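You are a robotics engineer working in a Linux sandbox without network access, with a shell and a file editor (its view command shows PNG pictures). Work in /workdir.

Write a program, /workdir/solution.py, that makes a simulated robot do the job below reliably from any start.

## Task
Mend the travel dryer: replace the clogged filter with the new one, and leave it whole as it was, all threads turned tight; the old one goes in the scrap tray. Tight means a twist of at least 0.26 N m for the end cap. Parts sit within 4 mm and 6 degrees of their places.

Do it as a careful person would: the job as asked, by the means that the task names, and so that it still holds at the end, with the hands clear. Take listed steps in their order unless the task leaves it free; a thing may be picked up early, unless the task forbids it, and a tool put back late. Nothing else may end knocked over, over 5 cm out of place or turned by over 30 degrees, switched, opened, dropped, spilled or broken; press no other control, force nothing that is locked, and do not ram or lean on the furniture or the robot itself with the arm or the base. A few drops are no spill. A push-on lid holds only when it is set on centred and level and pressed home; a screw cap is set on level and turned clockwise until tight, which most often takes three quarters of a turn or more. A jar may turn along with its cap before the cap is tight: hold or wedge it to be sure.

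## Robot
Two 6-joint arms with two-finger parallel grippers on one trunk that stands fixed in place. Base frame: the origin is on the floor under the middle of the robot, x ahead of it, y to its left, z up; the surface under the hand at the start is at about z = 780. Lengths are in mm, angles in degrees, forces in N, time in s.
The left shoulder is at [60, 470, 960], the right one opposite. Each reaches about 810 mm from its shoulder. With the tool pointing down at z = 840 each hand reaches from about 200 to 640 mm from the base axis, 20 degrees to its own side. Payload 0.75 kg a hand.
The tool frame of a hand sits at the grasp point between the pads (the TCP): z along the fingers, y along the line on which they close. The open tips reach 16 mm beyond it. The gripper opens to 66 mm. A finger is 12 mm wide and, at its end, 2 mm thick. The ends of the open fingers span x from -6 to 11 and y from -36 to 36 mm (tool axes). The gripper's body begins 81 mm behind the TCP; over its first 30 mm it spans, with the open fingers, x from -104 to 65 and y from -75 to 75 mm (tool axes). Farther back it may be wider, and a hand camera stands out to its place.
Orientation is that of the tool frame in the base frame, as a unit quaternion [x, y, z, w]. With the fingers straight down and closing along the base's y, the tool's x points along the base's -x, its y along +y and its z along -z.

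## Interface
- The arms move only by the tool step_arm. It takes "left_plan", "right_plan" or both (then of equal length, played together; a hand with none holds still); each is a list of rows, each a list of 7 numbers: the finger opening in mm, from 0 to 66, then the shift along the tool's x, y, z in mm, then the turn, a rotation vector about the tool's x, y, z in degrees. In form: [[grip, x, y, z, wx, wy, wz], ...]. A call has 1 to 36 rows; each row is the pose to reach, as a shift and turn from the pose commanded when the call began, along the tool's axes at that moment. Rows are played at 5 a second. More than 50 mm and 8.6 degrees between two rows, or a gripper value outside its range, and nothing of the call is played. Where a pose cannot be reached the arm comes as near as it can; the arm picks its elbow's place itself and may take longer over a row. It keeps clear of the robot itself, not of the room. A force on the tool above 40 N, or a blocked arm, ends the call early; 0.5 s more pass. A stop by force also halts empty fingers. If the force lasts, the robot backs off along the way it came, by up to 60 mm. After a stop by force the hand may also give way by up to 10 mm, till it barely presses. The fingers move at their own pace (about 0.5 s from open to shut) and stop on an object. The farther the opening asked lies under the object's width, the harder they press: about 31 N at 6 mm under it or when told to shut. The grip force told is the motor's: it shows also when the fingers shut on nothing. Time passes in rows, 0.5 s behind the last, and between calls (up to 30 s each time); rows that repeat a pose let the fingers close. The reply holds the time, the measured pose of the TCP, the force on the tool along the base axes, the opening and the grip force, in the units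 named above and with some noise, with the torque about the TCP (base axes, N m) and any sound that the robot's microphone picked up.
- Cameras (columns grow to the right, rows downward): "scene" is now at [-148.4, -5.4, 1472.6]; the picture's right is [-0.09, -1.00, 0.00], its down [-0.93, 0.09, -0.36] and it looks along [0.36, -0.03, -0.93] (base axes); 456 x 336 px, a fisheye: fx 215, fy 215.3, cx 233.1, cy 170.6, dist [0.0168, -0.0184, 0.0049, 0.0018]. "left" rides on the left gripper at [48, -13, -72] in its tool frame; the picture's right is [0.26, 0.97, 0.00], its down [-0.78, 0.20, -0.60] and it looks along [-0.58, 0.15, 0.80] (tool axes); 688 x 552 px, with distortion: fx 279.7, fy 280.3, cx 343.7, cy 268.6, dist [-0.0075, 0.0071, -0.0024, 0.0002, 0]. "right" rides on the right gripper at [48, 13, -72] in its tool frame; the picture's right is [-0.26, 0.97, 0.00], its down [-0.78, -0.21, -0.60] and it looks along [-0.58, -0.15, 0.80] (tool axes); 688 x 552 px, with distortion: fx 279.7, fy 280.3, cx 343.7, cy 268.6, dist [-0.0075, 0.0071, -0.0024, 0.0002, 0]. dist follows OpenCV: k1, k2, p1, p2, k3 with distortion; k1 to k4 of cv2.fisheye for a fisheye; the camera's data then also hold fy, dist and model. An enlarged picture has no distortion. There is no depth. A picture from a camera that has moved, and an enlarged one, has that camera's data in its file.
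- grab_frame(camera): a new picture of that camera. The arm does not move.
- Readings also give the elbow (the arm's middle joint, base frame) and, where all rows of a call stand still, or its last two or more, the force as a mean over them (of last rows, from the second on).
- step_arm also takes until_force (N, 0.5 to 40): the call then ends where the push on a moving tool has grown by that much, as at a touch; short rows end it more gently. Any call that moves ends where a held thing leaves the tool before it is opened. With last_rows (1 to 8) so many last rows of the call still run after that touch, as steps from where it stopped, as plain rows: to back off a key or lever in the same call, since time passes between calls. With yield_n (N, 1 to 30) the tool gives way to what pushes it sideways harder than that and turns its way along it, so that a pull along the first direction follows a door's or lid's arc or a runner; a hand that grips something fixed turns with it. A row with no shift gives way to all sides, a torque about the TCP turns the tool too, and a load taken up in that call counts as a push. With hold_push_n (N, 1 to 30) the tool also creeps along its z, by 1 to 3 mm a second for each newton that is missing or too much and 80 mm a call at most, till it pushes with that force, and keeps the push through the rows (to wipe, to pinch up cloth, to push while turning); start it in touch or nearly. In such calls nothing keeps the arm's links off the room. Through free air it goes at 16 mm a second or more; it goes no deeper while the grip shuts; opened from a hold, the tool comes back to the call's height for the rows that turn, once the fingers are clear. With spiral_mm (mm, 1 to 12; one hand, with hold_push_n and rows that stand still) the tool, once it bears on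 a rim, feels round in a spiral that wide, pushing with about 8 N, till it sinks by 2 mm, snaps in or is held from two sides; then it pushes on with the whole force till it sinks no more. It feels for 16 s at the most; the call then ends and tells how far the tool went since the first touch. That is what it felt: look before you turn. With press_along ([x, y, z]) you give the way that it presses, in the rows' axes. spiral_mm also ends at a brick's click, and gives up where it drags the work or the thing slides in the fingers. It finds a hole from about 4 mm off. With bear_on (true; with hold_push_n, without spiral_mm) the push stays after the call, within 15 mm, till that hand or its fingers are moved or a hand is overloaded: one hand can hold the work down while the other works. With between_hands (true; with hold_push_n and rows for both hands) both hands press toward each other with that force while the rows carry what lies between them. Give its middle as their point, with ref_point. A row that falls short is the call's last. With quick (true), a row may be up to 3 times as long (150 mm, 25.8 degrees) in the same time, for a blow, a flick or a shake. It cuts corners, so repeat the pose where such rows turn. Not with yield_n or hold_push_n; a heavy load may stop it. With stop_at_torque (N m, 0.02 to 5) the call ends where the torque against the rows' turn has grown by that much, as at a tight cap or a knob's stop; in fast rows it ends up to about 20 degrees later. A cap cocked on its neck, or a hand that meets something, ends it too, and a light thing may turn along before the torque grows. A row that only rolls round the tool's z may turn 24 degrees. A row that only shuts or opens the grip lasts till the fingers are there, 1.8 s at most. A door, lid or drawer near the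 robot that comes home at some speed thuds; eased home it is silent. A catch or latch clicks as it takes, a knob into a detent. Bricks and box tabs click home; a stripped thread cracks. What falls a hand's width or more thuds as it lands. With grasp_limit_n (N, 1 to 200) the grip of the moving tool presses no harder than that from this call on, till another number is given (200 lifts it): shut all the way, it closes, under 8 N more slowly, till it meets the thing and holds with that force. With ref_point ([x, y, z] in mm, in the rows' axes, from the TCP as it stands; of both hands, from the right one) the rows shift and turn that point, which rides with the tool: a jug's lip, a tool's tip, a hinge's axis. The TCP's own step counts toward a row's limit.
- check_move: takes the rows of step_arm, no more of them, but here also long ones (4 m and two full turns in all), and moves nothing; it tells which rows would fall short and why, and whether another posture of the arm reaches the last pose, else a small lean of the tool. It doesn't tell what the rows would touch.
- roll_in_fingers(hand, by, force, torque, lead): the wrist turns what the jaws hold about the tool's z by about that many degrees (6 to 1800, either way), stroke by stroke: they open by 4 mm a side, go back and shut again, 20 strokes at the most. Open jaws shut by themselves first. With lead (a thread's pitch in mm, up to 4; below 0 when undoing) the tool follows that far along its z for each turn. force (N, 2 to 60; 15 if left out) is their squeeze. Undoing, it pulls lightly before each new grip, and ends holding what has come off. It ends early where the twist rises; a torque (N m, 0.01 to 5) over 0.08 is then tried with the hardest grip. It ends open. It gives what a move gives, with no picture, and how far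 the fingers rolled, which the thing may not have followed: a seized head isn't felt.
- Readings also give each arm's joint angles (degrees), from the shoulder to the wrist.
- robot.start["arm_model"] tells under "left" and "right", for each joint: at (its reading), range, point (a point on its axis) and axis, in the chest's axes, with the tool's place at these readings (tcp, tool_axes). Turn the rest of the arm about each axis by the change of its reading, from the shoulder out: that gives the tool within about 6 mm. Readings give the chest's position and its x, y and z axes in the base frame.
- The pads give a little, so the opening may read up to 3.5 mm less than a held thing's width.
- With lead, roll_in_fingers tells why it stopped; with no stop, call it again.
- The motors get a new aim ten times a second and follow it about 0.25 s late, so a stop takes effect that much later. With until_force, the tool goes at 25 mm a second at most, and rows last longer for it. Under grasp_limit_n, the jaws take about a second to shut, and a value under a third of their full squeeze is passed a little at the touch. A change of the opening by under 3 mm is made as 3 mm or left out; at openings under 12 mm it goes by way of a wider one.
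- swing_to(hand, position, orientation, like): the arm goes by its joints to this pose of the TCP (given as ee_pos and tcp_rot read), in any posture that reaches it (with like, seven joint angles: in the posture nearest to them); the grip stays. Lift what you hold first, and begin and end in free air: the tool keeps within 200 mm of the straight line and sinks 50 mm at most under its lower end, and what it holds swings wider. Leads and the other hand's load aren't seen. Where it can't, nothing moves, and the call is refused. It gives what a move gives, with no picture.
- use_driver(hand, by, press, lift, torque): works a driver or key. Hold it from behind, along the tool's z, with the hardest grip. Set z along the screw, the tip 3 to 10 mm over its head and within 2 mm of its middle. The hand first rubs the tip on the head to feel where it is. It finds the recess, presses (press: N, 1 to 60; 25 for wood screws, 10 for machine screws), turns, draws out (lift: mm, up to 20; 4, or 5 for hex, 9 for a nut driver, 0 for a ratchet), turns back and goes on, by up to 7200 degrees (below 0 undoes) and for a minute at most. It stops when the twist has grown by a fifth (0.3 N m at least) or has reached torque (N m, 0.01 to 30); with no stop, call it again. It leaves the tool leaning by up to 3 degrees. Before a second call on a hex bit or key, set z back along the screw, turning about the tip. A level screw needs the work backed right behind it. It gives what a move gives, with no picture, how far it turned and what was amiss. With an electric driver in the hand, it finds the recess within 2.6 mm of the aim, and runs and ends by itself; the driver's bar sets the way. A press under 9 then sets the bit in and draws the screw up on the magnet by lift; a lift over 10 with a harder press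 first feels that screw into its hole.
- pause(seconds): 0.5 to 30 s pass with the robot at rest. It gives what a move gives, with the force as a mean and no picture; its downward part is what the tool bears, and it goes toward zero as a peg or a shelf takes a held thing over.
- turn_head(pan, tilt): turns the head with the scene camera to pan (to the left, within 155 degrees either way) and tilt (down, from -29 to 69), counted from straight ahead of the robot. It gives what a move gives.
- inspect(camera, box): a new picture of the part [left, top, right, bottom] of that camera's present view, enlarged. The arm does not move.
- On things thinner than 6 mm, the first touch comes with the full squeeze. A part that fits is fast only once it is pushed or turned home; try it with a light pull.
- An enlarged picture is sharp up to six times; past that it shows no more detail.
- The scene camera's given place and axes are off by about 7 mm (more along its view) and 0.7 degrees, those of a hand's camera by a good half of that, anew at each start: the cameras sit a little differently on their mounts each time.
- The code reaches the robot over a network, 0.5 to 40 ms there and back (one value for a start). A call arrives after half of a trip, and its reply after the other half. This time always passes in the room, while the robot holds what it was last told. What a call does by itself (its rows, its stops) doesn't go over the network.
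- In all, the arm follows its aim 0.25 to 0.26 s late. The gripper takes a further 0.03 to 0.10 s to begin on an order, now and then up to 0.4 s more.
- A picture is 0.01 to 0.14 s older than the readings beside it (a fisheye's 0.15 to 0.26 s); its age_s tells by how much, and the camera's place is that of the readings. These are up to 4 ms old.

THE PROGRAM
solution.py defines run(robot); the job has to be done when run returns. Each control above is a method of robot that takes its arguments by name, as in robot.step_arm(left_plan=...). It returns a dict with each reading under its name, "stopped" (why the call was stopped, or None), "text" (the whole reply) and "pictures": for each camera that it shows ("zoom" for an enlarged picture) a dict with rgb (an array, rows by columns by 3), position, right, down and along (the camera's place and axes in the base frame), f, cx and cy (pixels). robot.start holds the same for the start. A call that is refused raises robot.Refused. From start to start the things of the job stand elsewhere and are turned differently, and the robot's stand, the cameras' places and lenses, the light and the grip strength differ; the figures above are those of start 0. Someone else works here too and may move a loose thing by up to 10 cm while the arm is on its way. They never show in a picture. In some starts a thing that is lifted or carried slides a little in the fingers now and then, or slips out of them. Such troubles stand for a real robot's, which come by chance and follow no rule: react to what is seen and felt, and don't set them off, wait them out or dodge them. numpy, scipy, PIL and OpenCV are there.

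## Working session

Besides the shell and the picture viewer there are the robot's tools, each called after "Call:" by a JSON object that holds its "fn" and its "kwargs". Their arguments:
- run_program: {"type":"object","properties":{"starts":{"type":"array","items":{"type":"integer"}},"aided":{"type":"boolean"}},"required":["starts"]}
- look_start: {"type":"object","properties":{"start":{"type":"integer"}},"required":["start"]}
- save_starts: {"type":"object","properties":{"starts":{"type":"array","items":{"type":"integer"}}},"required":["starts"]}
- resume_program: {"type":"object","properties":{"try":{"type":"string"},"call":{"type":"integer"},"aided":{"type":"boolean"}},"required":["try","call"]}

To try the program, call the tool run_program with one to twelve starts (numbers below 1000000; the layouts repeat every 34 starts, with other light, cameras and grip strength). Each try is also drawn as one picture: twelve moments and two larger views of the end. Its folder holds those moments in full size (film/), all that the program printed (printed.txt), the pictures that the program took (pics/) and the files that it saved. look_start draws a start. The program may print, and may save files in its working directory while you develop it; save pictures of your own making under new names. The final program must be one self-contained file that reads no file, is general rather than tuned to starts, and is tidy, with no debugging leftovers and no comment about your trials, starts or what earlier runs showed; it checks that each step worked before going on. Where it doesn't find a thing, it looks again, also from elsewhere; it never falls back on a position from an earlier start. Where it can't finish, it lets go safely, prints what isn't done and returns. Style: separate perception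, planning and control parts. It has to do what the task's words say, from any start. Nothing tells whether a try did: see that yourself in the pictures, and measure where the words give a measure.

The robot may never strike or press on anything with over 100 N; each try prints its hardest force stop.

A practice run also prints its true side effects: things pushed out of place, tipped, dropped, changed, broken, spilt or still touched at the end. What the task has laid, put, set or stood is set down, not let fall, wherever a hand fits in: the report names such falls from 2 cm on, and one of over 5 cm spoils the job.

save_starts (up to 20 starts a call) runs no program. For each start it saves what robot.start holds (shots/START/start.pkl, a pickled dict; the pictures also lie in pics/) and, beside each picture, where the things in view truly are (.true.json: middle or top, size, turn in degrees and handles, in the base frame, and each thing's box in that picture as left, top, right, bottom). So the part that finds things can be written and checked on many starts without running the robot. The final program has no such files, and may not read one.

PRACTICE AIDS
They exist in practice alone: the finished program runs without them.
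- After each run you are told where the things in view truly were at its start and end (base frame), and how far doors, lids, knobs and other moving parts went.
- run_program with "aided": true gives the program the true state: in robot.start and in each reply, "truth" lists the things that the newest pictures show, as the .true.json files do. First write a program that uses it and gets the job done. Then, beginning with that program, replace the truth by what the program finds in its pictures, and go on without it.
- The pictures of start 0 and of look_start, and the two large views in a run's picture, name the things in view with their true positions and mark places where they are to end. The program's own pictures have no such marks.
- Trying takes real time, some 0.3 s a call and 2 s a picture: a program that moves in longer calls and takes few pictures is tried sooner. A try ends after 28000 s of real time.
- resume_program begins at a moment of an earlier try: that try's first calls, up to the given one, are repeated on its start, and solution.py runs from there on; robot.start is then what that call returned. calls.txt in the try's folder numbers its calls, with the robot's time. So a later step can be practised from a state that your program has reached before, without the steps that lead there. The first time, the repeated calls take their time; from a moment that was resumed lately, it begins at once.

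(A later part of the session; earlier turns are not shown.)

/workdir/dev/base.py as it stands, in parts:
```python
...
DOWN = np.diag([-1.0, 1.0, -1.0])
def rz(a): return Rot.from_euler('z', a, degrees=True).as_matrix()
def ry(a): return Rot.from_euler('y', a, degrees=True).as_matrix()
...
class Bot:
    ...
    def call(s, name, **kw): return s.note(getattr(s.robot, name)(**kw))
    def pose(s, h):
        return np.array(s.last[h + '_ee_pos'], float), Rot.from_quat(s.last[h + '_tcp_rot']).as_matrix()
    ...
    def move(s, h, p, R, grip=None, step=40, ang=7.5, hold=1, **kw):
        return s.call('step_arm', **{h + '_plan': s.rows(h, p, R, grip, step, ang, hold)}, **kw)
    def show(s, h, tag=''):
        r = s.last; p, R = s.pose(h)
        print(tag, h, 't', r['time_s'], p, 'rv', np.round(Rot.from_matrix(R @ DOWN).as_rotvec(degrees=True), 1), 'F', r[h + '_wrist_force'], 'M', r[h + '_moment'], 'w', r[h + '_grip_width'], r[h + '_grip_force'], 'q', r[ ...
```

View /workdir/runs/004_start0/film.png

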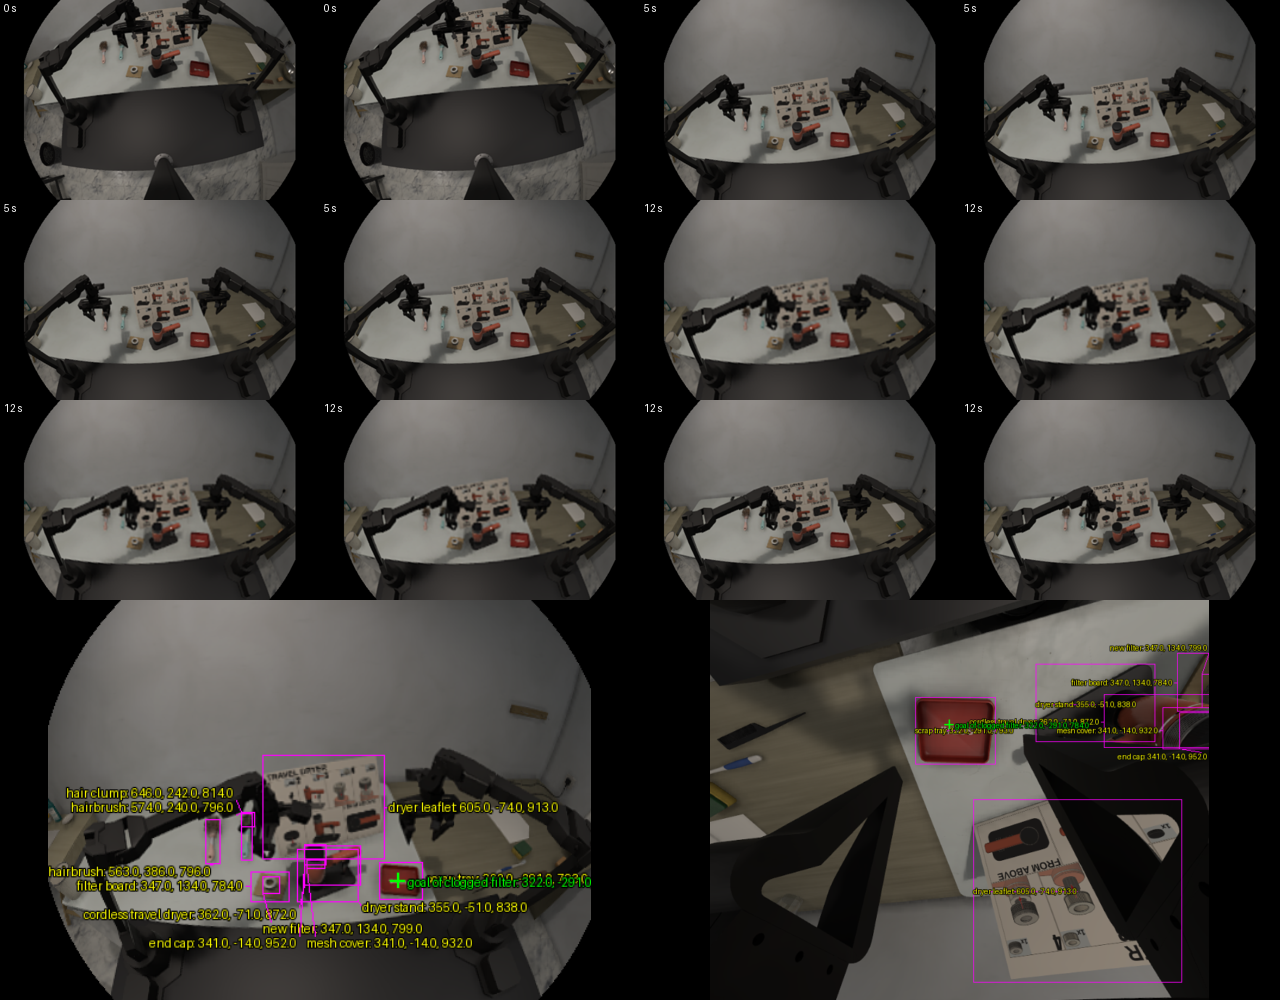

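```bash
cd /workdir/runs/004_start0/pics; python3 -c "
import cv2,numpy as np
a=cv2.imread('005_zoom.png');b=cv2.imread('006_zoom.png');print(a.shape,b.shape)
f=lambda x:cv2.resize(x,None,fx=760/x.shape[0],fy=760/x.shape[0],interpolation=cv2.INTER_CUBIC)
cv2.imwrite('/tmp/v.png',np.clip(np.hstack([f(a),f(b)])*1.6,0,255))"
```

```text
(456, 456, 3) (456, 456, 3)[ WARN:0@0.073] global loadsave.cpp:1063 imwrite_ Unsupported depth image for selected encoder is fallbacked to CV_8U.
```

View /tmp/v.png

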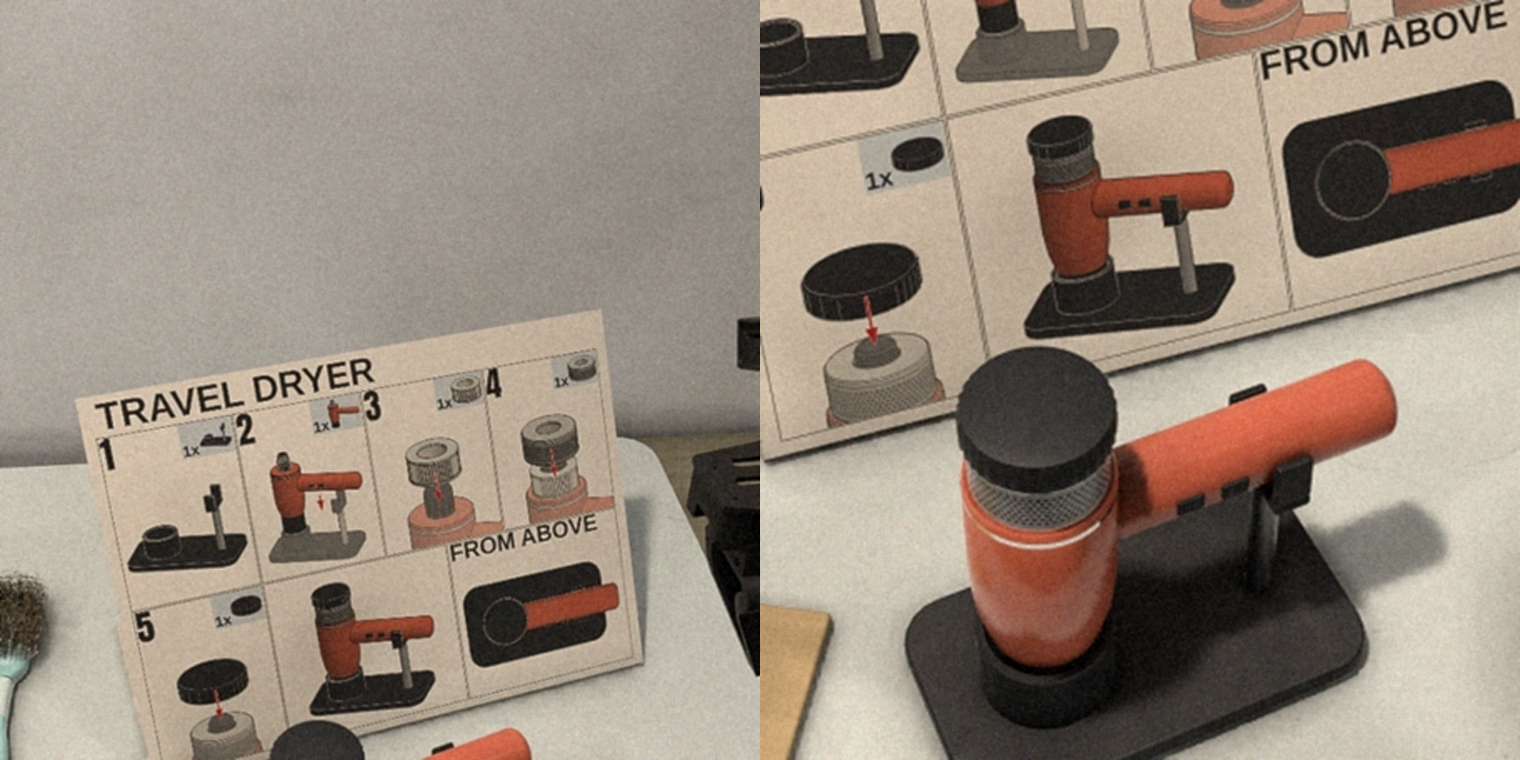

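View /workdir/runs/004_start0/pics/012_left.png

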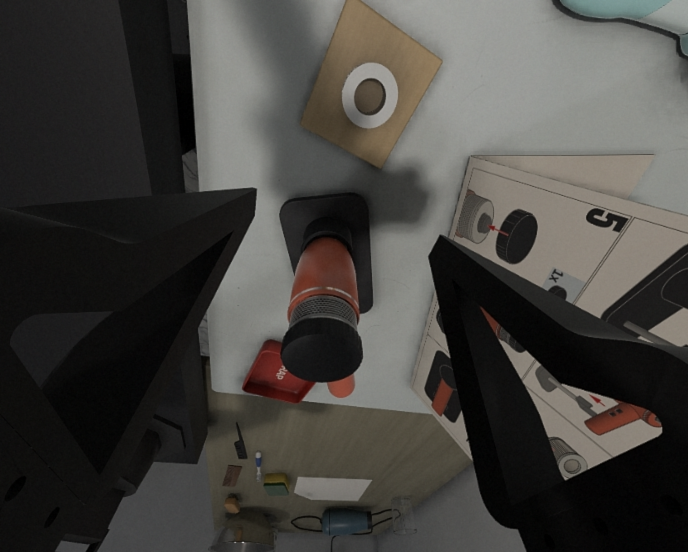

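```bash
cd /workdir; cat dev/base.py > solution.py; cat >> solution.py <<'E'

def proj(pic, P):
    d = np.array(P) - pic['position']
    x, y, z = d @ pic['right'], d @ pic['down'], d @ pic['along']
    if pic.get('model') == 'fisheye':
        r = np.hypot(x, y); t = np.arctan2(r, z); k = pic['dist']
        t = t * (1 + k[0]*t**2 + k[1]*t**4 + k[2]*t**6 + k[3]*t**8)
        return np.array([pic['cx'] + pic['f'] * t * x / r, pic['cy'] + pic['f'] * t * y / r])
    return np.array([pic['cx'] + pic['f'] * x / z, pic['cy'] + pic['f'] * y / z])
def zoom(b, cam, P, half):
    pic = b.call('grab_frame', camera=cam)['pictures'][cam]
    u = proj(pic, P)
    r = b.call('inspect', camera=cam, box=[int(u[0]-half), int(u[1]-half), int(u[0]+half), int(u[1]+half)])
    print(r['text'], {k: v for k, v in r['pictures']['zoom'].items() if k != 'rgb'}, r['pictures']['zoom']['rgb'].shape)
def run(robot):
    b = Bot(robot)
    b.move('left', [280, 250, 1100], DOWN)
    b.move('right', [280, -260, 1100], DOWN)
    b.move('right', [480, -100, 1090], ry(-20) @ DOWN); b.show('right')
    zoom(b, 'right', [620, -130, 960], 110)
    b.move('right', [260, -260, 1080], DOWN); b.show('right')
    b.move('left', [335, 80, 960], rz(-90) @ ry(-30)@ DOWN); b.show('left')
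    zoom(b, 'left', [341, -14, 932], 110)
    b.move('left', [347, 200, 960], rz(-90) @ DOWN); b.show('left')
    b.move('left', [347, 200, 850], rz(-90) @ DOWN); b.show('left')
    zoom(b, 'left', [347, 134, 799], 80)
E
cat > dev/mont.py <<'E'
import sys,cv2,numpy as np
# usage: mont.py out height gain cols files...
out,h,g,cols=sys.argv[1],int(sys.argv[2]),float(sys.argv[3]),int(sys.argv[4])
ims=[]
for f in sys.argv[5:]:
    a=cv2.imread(f); s=h/a.shape[0]
    a=cv2.resize(a,None,fx=s,fy=s,interpolation=cv2.INTER_CUBIC if s>1 else cv2.INTER_AREA)
    a=(255*(a/255.)**(1/g)).clip(0,255).astype(np.uint8)
    cv2.putText(a,'/'.join(f.split('/')[-3::2])[:-4] if f.count('/')>1 else f,(3,12),0,0.42,(0,255,255),1); ims.append(a)
w=max(i.shape[1] for i in ims); H=max(i.shape[0] for i in ims)
ims=[cv2.copyMakeBorder(i,0,H-i.shape[0],0,w-i.shape[1],0) for i in ims]
while len(ims)%cols: ims.append(ims[0]*0)
cv2.imwrite(out,np.vstack([np.hstack(ims[i:i+cols]) for i in range(0,len(ims),cols)]))
E
```

```text
(no output)
```

Call:
{"fn": "run_program", "kwargs": {"starts": [0], "aided": true}}

```text
start 0: the program ran to its end; ended at 14 s after 13 calls; force stops 0; side effects: none; picture: runs/005_start0/film.png
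truly, at the start (base frame, mm): dryer stand middle [355.0, -51.0, 838.0], turned -71.0 degrees; cordless travel dryer middle [362.0, -71.0, 872.0], turned -71.0 degrees; new filter middle [347.0, 134.0, 799.0], turned -103.0 degrees; mesh cover middle [341.0, -14.0, 932.0], turned -71.0 degrees; end cap middle [341.0, -14.0, 952.0], turned -71.0 degrees; scrap tray top [322.0, -291.0, 784.0], turned -104.0 degrees; filter board middle [347.0, 134.0, 784.0], turned -103.0 degrees; scrap tray middle [322.0, -291.0, 793.0], turned -104.0 degrees; dryer leaflet middle [605.0, -74.0, 913.0], turned -77.0 degrees
truly, at the end (base frame, mm): dryer stand middle [355.0, -51.0, 838.0], turned -71.0 degrees; cordless travel dryer middle [362.0, -71.0, 872.0], turned -71.0 degrees; new filter middle [347.0, 134.0, 799.0], turned -103.0 degrees; mesh cover middle [341.0, -14.0, 932.0], turned -71.0 degrees; end cap middle [341.0, -14.0, 952.0], turned -71.0 degrees; scrap tray top [322.0, -291.0, 784.0], turned -104.0 degrees; filter board middle [347.0, 134.0, 784.0], turned -103.0 degrees; hairbrush middle [574.0, 240.0, 796.0], turned 1.0 degrees; scrap tray middle [322.0, -291.0, 793.0], turned -104.0 degrees; hair clump middle [646.0, 242.0, 814.0]; hairbrush middle [563.0, 386.0, 796.0], turned 9.0 degrees; dryer leaflet middle [605.0, -74.0, 913.0], turned -77.0 degrees
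 right t 5.3 [ 480.3 -103.9 1093.1] rv [  0.3 -19.9  -0.3] F [-2.7, -3.3, -0.9] M [0.04, -0.01, 0.02] w 66.0 0.0 q [46.0, 39.0, 0.0, 26.3, -14.1, 100.1, 42.0] None
2.49 times; it has an f, cx and cy of its own {'position': array([ 411.1,  -90.7, 1145.5]), 'right': array([0.2461, 0.9647, 0.0943]), 'down': array([ 0.525 , -0.2144,  0.8237]), 'along': array([ 0.8148, -0.1533, -0.5591]), 'f': 697.8, 'cx': 355.7, 'cy': 361.6, 'age_s': 0.02} (548, 688, 3)
 right t 7.6 [ 262.4 -257.6 1078.3] rv [-0.1 -0.6  0.1] F [2.4, 2.9, 1.2] M [0.07, -0.1, -0.01] w 66.0 0.0 q [46.7, -12.6, 0.0, 100.2, -0.4, 92.0, 46.5] None
 left t 10.9 [333.   81.  963.9] rv [-23.5 -23.5 -87.9] F [-2.2, 2.5, 0.3] M [0.07, 0.03, -0.05] w 66.0 0.1 q [46.6, 11.3, 0.0, 99.4, 26.8, 49.9, -57.6] None
2.49 times; it has an f, cx and cy of its own {'position': array([ 320.9,  159.1, 1001.9]), 'right': array([ 0.9676,  0.2182, -0.1276]), 'down': array([ 0.2036, -0.3738,  0.9049]), 'along': array([ 0.1498, -0.9015, -0.4061]), 'f': 696.4, 'cx': 380.8, 'cy': 254.3, 'age_s': 0.042} (548, 688, 3)
 left t 12.6 [348.  197.  951.7] rv [ -0.5   0.3 -90.2] F [1.1, -1.2, -1.6] M [-0.1, -0.07, -0.01] w 66.0 0.0 q [43.2, 10.3, 0.0, 97.7, 0.5, 72.2, -47.1] None
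 left t 13.9 [350.2 197.9 861.6] rv [  0.   -1.4 -89.7] F [0.7, -0.5, 1.9] M [0.07, 0.09, 0.02] w 66.0 0.0 q [43.1, 17.0, 0.0, 107.0, 0.0, 54.7, -46.7] None
3.42 times; it has an f, cx and cy of its own {'position': array([336.8, 247.3, 932.2]), 'right': array([0.9653, 0.2607, 0.0118]), 'down': array([ 0.1991, -0.7652,  0.6122]), 'along': array([ 0.1686, -0.5887, -0.7906]), 'f': 957.1, 'cx': 463.2, 'cy': 237.4, 'age_s': 0.02} (548, 688, 3)
```

```bash
cd /workdir; python3 dev/mont.py /tmp/v.png 548 1.4 2 runs/005_start0/pics/*zoom.png runs/005_start0/pics/$(ls runs/005_start0/pics | grep left.png | tail -1)
```

```text
(no output)
```

View /tmp/v.png

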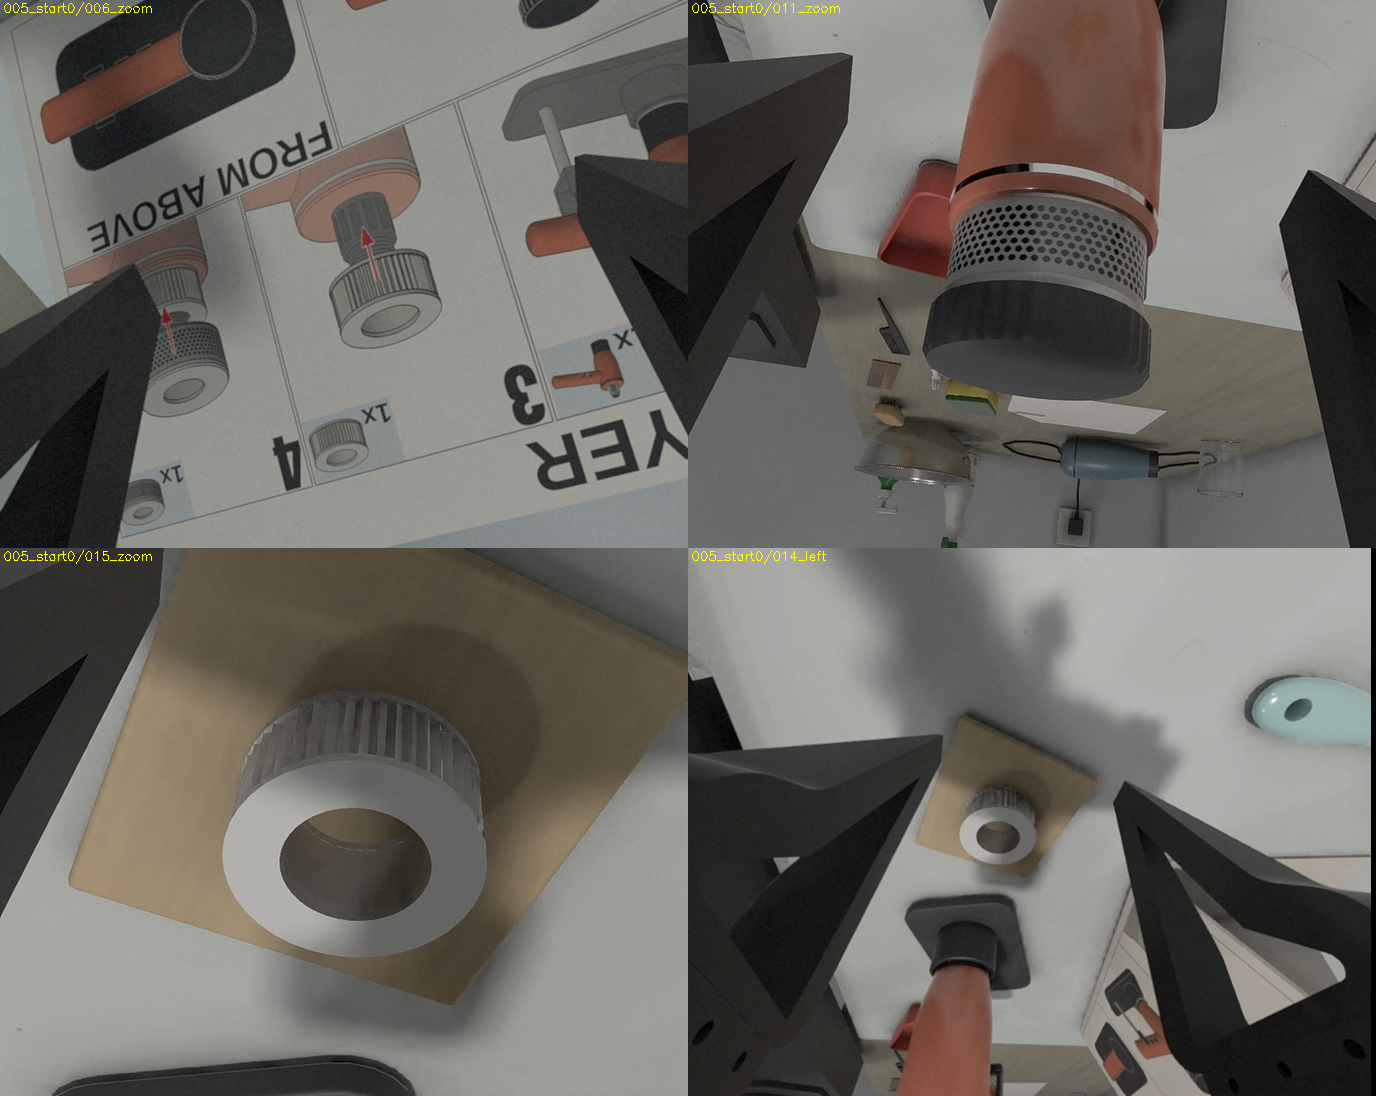

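```bash
cd /workdir; python3 dev/mont.py /tmp/v.png 230 1.0 5 $(for s in 2 3 4 5 6 7 8 9 10 11 12 13 14 15 16 17 18 19 20 21; do echo shots/$s/pics/000_left.png; done); python3 - <<'E'
import json,pickle,numpy as np
for s in range(34):
    T={}
    for k in (s,s+34):
      for c in ['scene','left','right']:
        try:
          for t in json.load(open(f'shots/{k}/pics/000_{c}.true.json'))['things']:
            if 'centre' in t: T[t['name']]=t
        except: pass
    d=pickle.load(open(f'shots/{s}/start.pkl','rb'))
    L=np.array([60,470]);R=np.array([60,-470])
    f=lambda n,S: int(np.linalg.norm(np.array(T[n]['centre'][:2])-S)) if n in T else -1
    print(s,'capL',f('end cap',L),'capR',f('end cap',R),'newL',f('new filter',L),'newR',f('new filter',R),'trayL',f('scrap tray',L),'trayR',f('scrap tray',R),[int(np.percentile(d['pictures'][c]['rgb'],85)) for c in ('scene','left','right')],[round(d['pictures'][c]['f']) for c in ('scene','left','right')])
E
```

```text
0 capL 559 capR 535 newL 441 newR 668 trayL 804 trayR 317 [113, 150, 129] [215, 280, 280]
1 capL 547 capR 586 newL 413 newR 716 trayL 737 trayR 406 [153, 110, 124] [215, 280, 280]
2 capL 472 capR 600 newL 355 newR 738 trayL 735 trayR 361 [108, 126, 126] [215, 280, 280]
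3 capL 642 capR 574 newL 485 newR 680 trayL 825 trayR 335 [111, 151, 137] [215, 280, 280]
4 capL 556 capR 573 newL 456 newR 678 trayL 846 trayR 363 [133, 135, 141] [215, 280, 280]
5 capL 431 capR 715 newL 352 newR 851 trayL 636 trayR 477 [112, 142, 96] [215, 280, 280]
6 capL 486 capR 738 newL 410 newR 900 trayL 656 trayR 506 [113, 140, 108] [215, 280, 280]
7 capL 493 capR 669 newL 349 newR 804 trayL 676 trayR 432 [121, 116, 100] [215, 280, 280]
8 capL 500 capR 715 newL 339 newR 813 trayL -1 trayR -1 [112, 131, 103] [215, 280, 280]
9 capL 523 capR 727 newL 440 newR 848 trayL 690 trayR 537 [111, 115, 125] [215, 280, 280]
10 capL 564 capR 607 newL 447 newR 743 trayL 778 trayR 409 [131, 151, 140] [215, 280, 280]
11 capL 570 capR 524 newL 418 newR 650 trayL 807 trayR 313 [98, 120, 122] [215, 280, 280]
12 capL 451 capR 766 newL 399 newR 889 trayL -1 trayR -1 [110, 132, 85] [215, 280, 280]
13 capL 533 capR 577 newL 382 newR 712 trayL 745 trayR 345 [103, 119, 120] [215, 280, 280]
14 capL 534 capR 603 newL 405 newR 710 trayL 774 trayR 388 [133, 164, 131] [215, 280, 280]
15 capL 445 capR 679 newL 318 newR 787 trayL 638 trayR 439 [114, 138, 134] [215, 280, 280]
16 capL 530 capR 643 newL 412 newR 740 trayL 724 trayR 394 [112, 138, 112] [215, 280, 280]
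17 capL 484 capR 590 newL 367 newR 751 trayL 721 trayR 364 [113, 129, 133] [215, 280, 280]
18 capL 501 capR 678 newL 346 newR 770 trayL 642 trayR 425 [136, 160, 134] [215, 280, 280]
19 capL 555 capR 633 newL 414 newR 747 trayL 735 trayR 423 [121, 145, 102] [215, 280, 280]
20 capL 568 capR 540 newL 416 newR 643 trayL 800 trayR 320 [104, 112, 108] [215, 280, 280]
21 capL 559 capR 532 newL 414 newR 651 trayL 782 trayR 326 [121, 137, 130] [215, 280, 280]
22 capL 566 capR 482 newL 422 newR 650 trayL 806 trayR 323 [119, 128, 115] [215, 280, 280]
23 capL 528 capR 579 newL 408 newR 712 trayL 764 trayR 318 [103, 124, 118] [215, 280, 280]
24 capL 557 capR 677 newL 414 newR 822 trayL 695 trayR 487 [136, 164, 138] [215, 280, 280]
25 capL 555 capR 543 newL 425 newR 664 trayL 793 trayR 315 [129, 165, 155] [215, 280, 280]
26 capL 541 capR 548 newL 387 newR 693 trayL 763 trayR 342 [109, 116, 126] [215, 280, 280]
27 capL 415 capR 747 newL 353 newR 868 trayL -1 trayR -1 [115, 141, 104] [215, 280, 280]
28 capL 423 capR 630 newL 299 newR 786 trayL 653 trayR 421 [113, 131, 120] [215, 280, 280]
29 capL 416 capR 658 newL 326 newR 799 trayL -1 trayR -1 [139, 141, 121] [215, 280, 280]
30 capL 523 capR 682 newL 411 newR 825 trayL 721 trayR 478 [143, 172, 121] [215, 280, 280]
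31 capL 550 capR 685 newL 374 newR 746 trayL 711 trayR 411 [128, 147, 134] [215, 280, 280]
32 capL 418 capR 663 newL 332 newR 809 trayL 654 trayR 446 [102, 143, 120] [215, 280, 280]
33 capL 469 capR 639 newL 297 newR 776 trayL 647 trayR 444 [115, 139, 109] [215, 280, 280]
```

View /tmp/v.png

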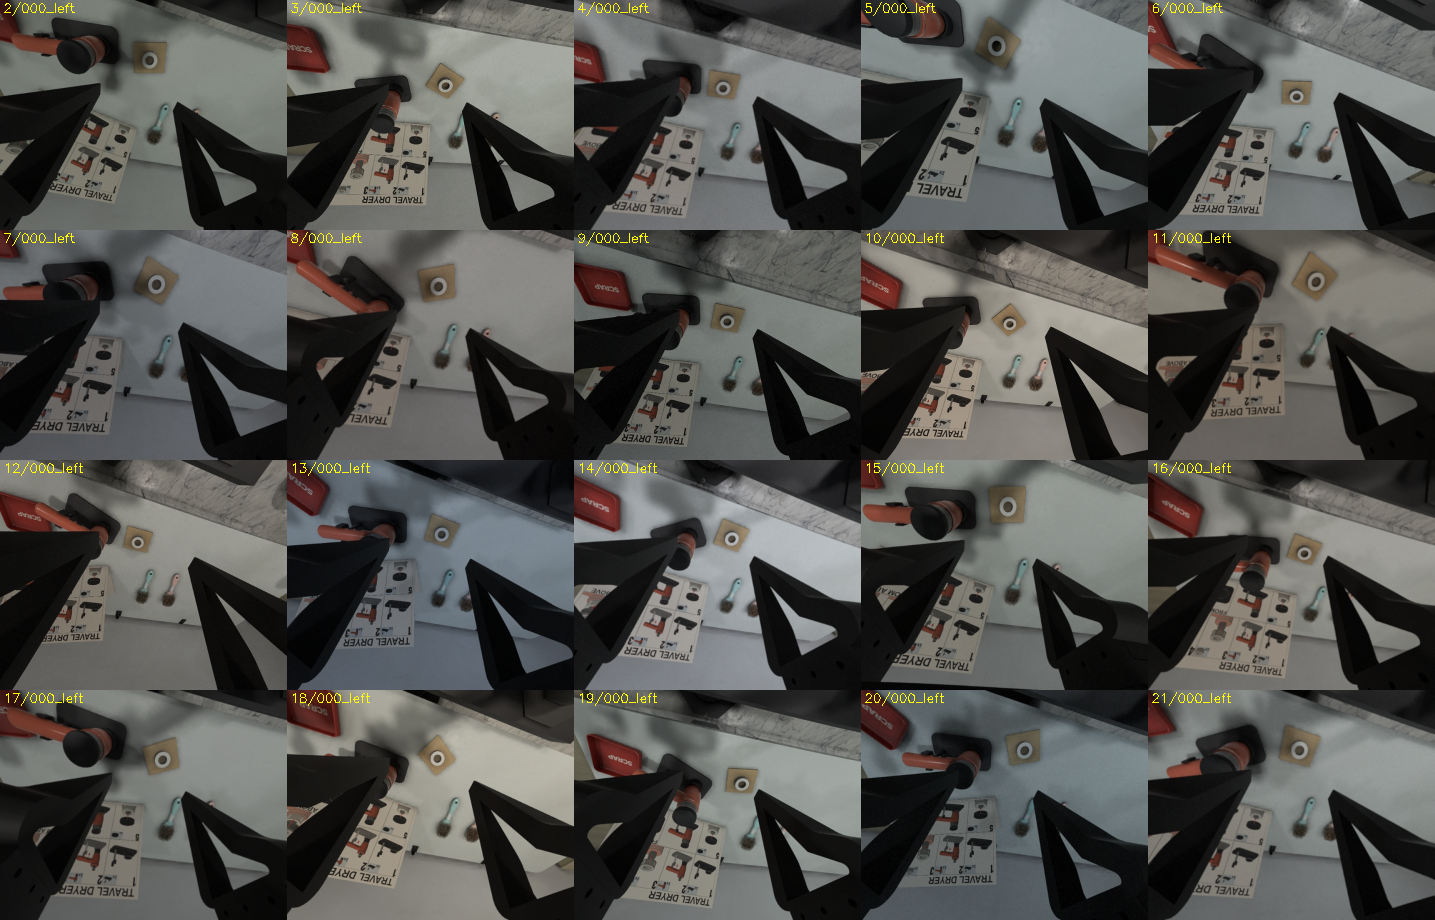

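```bash
cd /workdir; python3 - <<'E'
import pickle,numpy as np
for s in range(0,6):
    d=pickle.load(open(f'shots/{s}/start.pkl','rb'))
    print([(p['f'],p['fy'],p['cx'],p['cy'],list(map(float,p['dist']))[:2]) for p in d['pictures'].values()])
E
cat dev/base.py > solution.py; cat >> solution.py <<'E'

def proj(pic, P):
    d = np.array(P) - pic['position']
    x, y, z = d @ pic['right'], d @ pic['down'], d @ pic['along']
    return np.array([pic['cx'] + pic['f'] * x / z, pic['cy'] + pic['f'] * y / z])
LOG = []
def snap(b, cam, tag, box=None):
    r = b.call('grab_frame', camera=cam) if box is None else b.call('inspect', camera=cam, box=box)
    pic = r['pictures'][cam if box is None else 'zoom']
    LOG.append(dict(tag=tag, cam=cam, pic=pic, read={k: v for k, v in b.last.items() if k not in ('pictures', 'text')}, truth=dict(b.truth)))
    return pic
def run(robot):
    b = Bot(robot)
    b.move('left', [330, 400, 1100], DOWN)
    b.move('right', [280, -260, 1100], DOWN)
    b.move('left', [380, 480, 900], DOWN); b.show('left')
    for g in (66, 50, 30, 14):
        b.move('left', *b.pose('left'), grip=g, hold=5); b.show('left')
        snap(b, 'left', 'g%d' % g)
        snap(b, 'left', 'z%d' % g, [170, 100, 514, 376])
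    b.move('left', [330, 400, 1100], DOWN, grip=66)
    cap = np.array(b.truth['end cap']['centre'])
    head = np.degrees(np.arctan2(cap[1] - 470, cap[0] - 60))
    for yaw, back, up in ((head, 70, 70), (head, 30, 50), (-90, 30, 50), (-130, 30, 50), (0, 30, 50), (head, 0, 40)):
        R = rz(yaw) @ DOWN
        p = cap + R[:, 0] * back + [0, 0, up]
        b.move('left', p, R); b.move('left', p, R); b.show('left')
        pic = snap(b, 'left', 'cap')
        u = proj(pic, cap - [0, 0, 20])
        snap(b, 'left', 'capz', [int(u[0] - 125), int(u[1] - 100), int(u[0] + 125), int(u[1] + 100)])
    pickle.dump(LOG, open('log.pkl', 'wb'))
E
```

```text
[(215.0, 215.3, 233.1, 170.6, [0.0168, -0.0184]), (279.7, 280.3, 343.7, 268.6, [-0.0075, 0.0071]), (279.7, 280.3, 343.7, 268.6, [-0.0075, 0.0071])]
[(215.0, 215.3, 233.1, 170.6, [0.0168, -0.0184]), (279.7, 280.3, 343.7, 268.6, [-0.0075, 0.0071]), (279.7, 280.3, 343.7, 268.6, [-0.0075, 0.0071])]
[(215.0, 215.3, 233.1, 170.6, [0.0168, -0.0184]), (279.7, 280.3, 343.7, 268.6, [-0.0075, 0.0071]), (279.7, 280.3, 343.7, 268.6, [-0.0075, 0.0071])]
[(215.0, 215.3, 233.1, 170.6, [0.0168, -0.0184]), (279.7, 280.3, 343.7, 268.6, [-0.0075, 0.0071]), (279.7, 280.3, 343.7, 268.6, [-0.0075, 0.0071])]
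[(215.0, 215.3, 233.1, 170.6, [0.0168, -0.0184]), (279.7, 280.3, 343.7, 268.6, [-0.0075, 0.0071]), (279.7, 280.3, 343.7, 268.6, [-0.0075, 0.0071])]
[(215.0, 215.3, 233.1, 170.6, [0.0168, -0.0184]), (279.7, 280.3, 343.7, 268.6, [-0.0075, 0.0071]), (279.7, 280.3, 343.7, 268.6, [-0.0075, 0.0071])]
```

Call:
{"fn": "run_program", "kwargs": {"starts": [2,1], "aided": true}}

```text
start 2: the program ran to its end; ended at 35 s after 40 calls; force stops 0; side effects: none; picture: runs/006_start2/film.png
truly, at the start (base frame, mm): dryer stand middle [321.0, 34.0, 838.0], turned -83.0 degrees; cordless travel dryer middle [323.0, 14.0, 872.0], turned -83.0 degrees; new filter middle [316.0, 223.0, 799.0], turned -76.0 degrees; mesh cover middle [316.0, 73.0, 932.0], turned -83.0 degrees; end cap middle [316.0, 73.0, 952.0], turned -83.0 degrees; scrap tray top [319.0, -218.0, 784.0], turned -89.0 degrees; scrap tray middle [319.0, -218.0, 793.0], turned -89.0 degrees; filter board middle [316.0, 223.0, 784.0], turned -76.0 degrees
truly, at the end (base frame, mm): dryer stand middle [321.0, 34.0, 838.0], turned -83.0 degrees; cordless travel dryer middle [323.0, 14.0, 872.0], turned -83.0 degrees; new filter middle [316.0, 223.0, 799.0], turned -76.0 degrees; mesh cover middle [316.0, 73.0, 932.0], turned -83.0 degrees; end cap middle [316.0, 73.0, 952.0], turned -83.0 degrees; scrap tray top [319.0, -218.0, 784.0], turned -89.0 degrees; filter board middle [316.0, 223.0, 784.0], turned -76.0 degrees; scrap tray middle [319.0, -218.0, 793.0], turned -89.0 degrees; dryer leaflet middle [669.0, 24.0, 913.0], turned -105.0 degrees; hairbrush middle [574.0, 340.0, 796.0], turned 1.0 degrees
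 left t 5.6 [381.5 478.5 908. ] rv [-0.5 -1.   0.1] F [0.3, -1.0, 2.1] M [-0.03, 0.12, 0.01] w 66.0 0.1 q [-1.8, 0.0, 0.0, 120.5, 0.6, 58.5, -2.1] None
 left t 7.3 [381.3 478.6 907.7] rv [-0.5 -1.   0.1] F [-0.1, 0.6, 1.3] M [-0.02, 0.11, 0.03] w 66.0 0.1 q [-1.8, 0.1, 0.0, 120.5, 0.6, 58.5, -2.1] None
 left t 9.3 [380.9 478.6 907.3] rv [-0.5 -0.9  0.1] F [0.0, -0.1, 1.5] M [-0.02, 0.09, 0.04] w 49.9 0.1 q [-1.8, 0.1, 0.0, 120.6, 0.6, 58.5, -2.1] None
 left t 11.3 [380.8 478.7 906.9] rv [-0.5 -0.9  0.1] F [0.2, -0.1, 2.2] M [-0.04, 0.13, 0.02] w 30.0 0.2 q [-1.9, 0.1, 0.0, 120.6, 0.6, 58.4, -2.1] None
 left t 13.1 [380.8 478.8 906.5] rv [-0.5 -0.9  0.1] F [0.2, -0.6, 0.7] M [-0.06, 0.03, 0.03] w 13.9 0.1 q [-1.9, 0.1, 0.0, 120.6, 0.6, 58.4, -2.1] None
 left t 18.4 [ 278.6  130.7 1024.6] rv [  0.4  -0.2 -57.1] F [-1.5, 1.4, 0.3] M [0.14, 0.02, 0.05] w 65.8 0.1 q [57.5, 8.7, 0.0, 85.7, -0.4, 85.5, 0.3] None
 left t 20.5 [ 301.5   96.9 1000.9] rv [ -0.1   0.  -57.2] F [-2.5, 2.4, -1.7] M [-0.06, -0.12, -0.03] w 65.8 0.0 q [57.1, 17.1, 0.0, 78.3, 0.1, 84.5, -0.2] None
 left t 23.2 [ 315.   102.5 1001.8] rv [ -0.   -0.1 -90.3] F [-2.0, 4.1, -1.8] M [-0.12, -0.05, -0.01] w 65.8 0.0 q [55.3, 17.7, 0.0, 77.3, 0.0, 84.9, -35.0] None
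 left t 26.1 [ 336.7   95.9 1002.5] rv [  -0.     0.6 -129.9] F [-1.7, 2.3, -0.7] M [-0.1, -0.11, -0.03] w 65.8 0.0 q [53.5, 21.9, 0.0, 70.8, -0.1, 87.7, -76.4] None
 left t 31.4 [ 286.1   73.5 1001.5] rv [ 0.   0.1 -0.1] F [3.7, -4.5, 0.6] M [0.01, 0.07, 0.0] w 65.8 0.1 q [60.3, 19.7, 0.0, 74.3, 0.1, 86.0, 60.2] None
 left t 34.7 [315.6  72.4 992.1] rv [  0.    0.  -57.1] F [-3.1, 4.1, -1.2] M [-0.09, -0.05, 0.02] w 65.8 0.0 q [57.3, 23.4, 0.0, 70.4, 0.0, 86.3, 0.1] None

start 1: the program ran to its end; ended at 34 s after 40 calls; force stops 0; side effects: none; picture: runs/006_start1/film.png
truly, at the start (base frame, mm): dryer stand middle [402.0, -8.0, 838.0], turned -52.0 degrees; cordless travel dryer middle [414.0, -24.0, 872.0], turned -52.0 degrees; new filter middle [357.0, 182.0, 799.0], turned -52.0 degrees; mesh cover middle [377.0, 23.0, 932.0], turned -52.0 degrees; end cap middle [377.0, 23.0, 952.0], turned -52.0 degrees; scrap tray top [365.0, -202.0, 784.0], turned -79.0 degrees; filter board middle [357.0, 182.0, 784.0], turned -52.0 degrees; scrap tray middle [365.0, -202.0, 793.0], turned -79.0 degrees
truly, at the end (base frame, mm): dryer stand middle [402.0, -8.0, 838.0], turned -52.0 degrees; cordless travel dryer middle [414.0, -24.0, 872.0], turned -52.0 degrees; new filter middle [357.0, 182.0, 799.0], turned -52.0 degrees; mesh cover middle [377.0, 23.0, 932.0], turned -52.0 degrees; end cap middle [377.0, 23.0, 952.0], turned -52.0 degrees; scrap tray top [365.0, -202.0, 784.0], turned -79.0 degrees; filter board middle [357.0, 182.0, 784.0], turned -52.0 degrees; scrap tray middle [365.0, -202.0, 793.0], turned -79.0 degrees; dryer leaflet middle [704.0, -53.0, 913.0], turned -82.0 degrees; hairbrush middle [624.0, 290.0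, 796.0], turned 1.0 degrees
truly, parts that move: sideboard top drawer slides from 0 (shut) to 400 (open) mm: 0 at the start, 0 to 0 on the way, 0 at the end
 left t 5.5 [382.2 477.8 903.5] rv [-0.3 -0.7  0. ] F [1.1, 0.0, 1.9] M [-0.02, 0.05, 0.02] w 66.0 0.1 q [-1.7, 0.8, 0.0, 120.5, 0.5, 58.1, -2.0] None
 left t 7.2 [381.9 477.9 903.1] rv [-0.3 -0.6  0. ] F [-0.6, 0.5, 1.7] M [-0.03, 0.06, 0.04] w 66.0 0.1 q [-1.7, 0.8, 0.0, 120.6, 0.5, 58.0, -2.0] None
 left t 9.2 [381.9 478.3 902.7] rv [-0.3 -0.6  0. ] F [0.6, 0.1, 0.9] M [-0.02, 0.15, 0.0] w 50.2 0.1 q [-1.7, 0.8, 0.0, 120.6, 0.4, 57.9, -2.0] None
 left t 11.1 [381.6 478.7 902.4] rv [-0.2 -0.6 -0.1] F [0.6, 0.2, 1.0] M [-0.04, 0.04, 0.04] w 30.0 0.1 q [-1.7, 0.9, 0.0, 120.7, 0.3, 57.9, -1.9] None
 left t 13.1 [381.4 478.4 902. ] rv [-0.1 -0.5  0. ] F [-0.2, -0.2, 0.7] M [-0.02, 0.04, 0.03] w 13.9 0.0 q [-1.6, 0.9, 0.0, 120.7, 0.2, 57.9, -1.8] None
 left t 18.4 [ 336.9   79.8 1022.3] rv [  0.1   0.  -54.8] F [-2.4, 3.9, -1.7] M [-0.02, -0.09, 0.02] w 66.0 0.0 q [54.7, 24.7, 0.0, 62.5, -0.1, 93.0, -0.2] None
 left t 20.4 [ 359.9   47.3 1001.1] rv [  0.    0.1 -54.9] F [-3.4, 4.4, -2.9] M [0.01, -0.05, 0.01] w 66.0 0.0 q [54.6, 34.8, 0.0, 49.8, 0.0, 95.6, -0.3] None
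 left t 23.1 [ 377.7   51.4 1003.7] rv [ -0.1  -0.3 -90.3] F [0.6, -2.1, 1.4] M [0.04, 0.1, 0.03] w 66.0 0.1 q [52.8, 36.7, 0.0, 45.9, 0.0, 97.1, -37.5] None
 left t 25.9 [ 397.3   47.  1001.5] rv [ 3.000e-01  1.000e-01 -1.299e+02] F [-6.6, 6.2, -2.7] M [-0.03, -0.11, 0.04] w 66.0 0.0 q [51.5, 42.9, 0.0, 35.1, -0.2, 102.0, -78.6] None
 left t 31.2 [ 346.5   23.  1002.1] rv [0.1 0.1 0.1] F [5.3, -8.9, 2.2] M [0.06, 0.08, -0.01] w 66.0 0.0 q [57.3, 38.9, 0.0, 42.3, 0.1, 98.9, 57.4] None
 left t 34.4 [377.6  22.4 995.3] rv [ -0.5  -0.7 -54.9] F [0.1, -0.5, 0.6] M [0.09, 0.04, 0.0] w 66.0 0.2 q [54.6, 44.5, 0.0, 33.4, 0.1, 101.3, -0.3] None
```

```bash
cd /workdir; ls runs/006_start2 ; ls runs/006_start2/pics | grep png | tr '\n' ' '; cd runs/006_start2/pics; F=$(ls *zoom.png); cd ../../..; python3 dev/mont.py /tmp/v.png 380 1.5 3 $(ls runs/006_start2/pics/*zoom.png | sed -n '1p;3p;5,10p') $(ls runs/006_start1/pics/*zoom.png | sed -n '6p')
```

```text
calls.txt
film
film.png
log.pkl
pics
printed.txt
solution.py
000_left.png 000_right.png 000_scene.png 006_left.png 007_zoom.png 009_left.png 010_zoom.png 013_left.png 014_zoom.png 016_left.png 017_zoom.png 022_left.png 023_zoom.png 026_left.png 027_zoom.png 031_left.png 032_zoom.png 035_left.png 036_zoom.png 040_left.png 041_zoom.png 044_left.png 045_zoom.png 
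```

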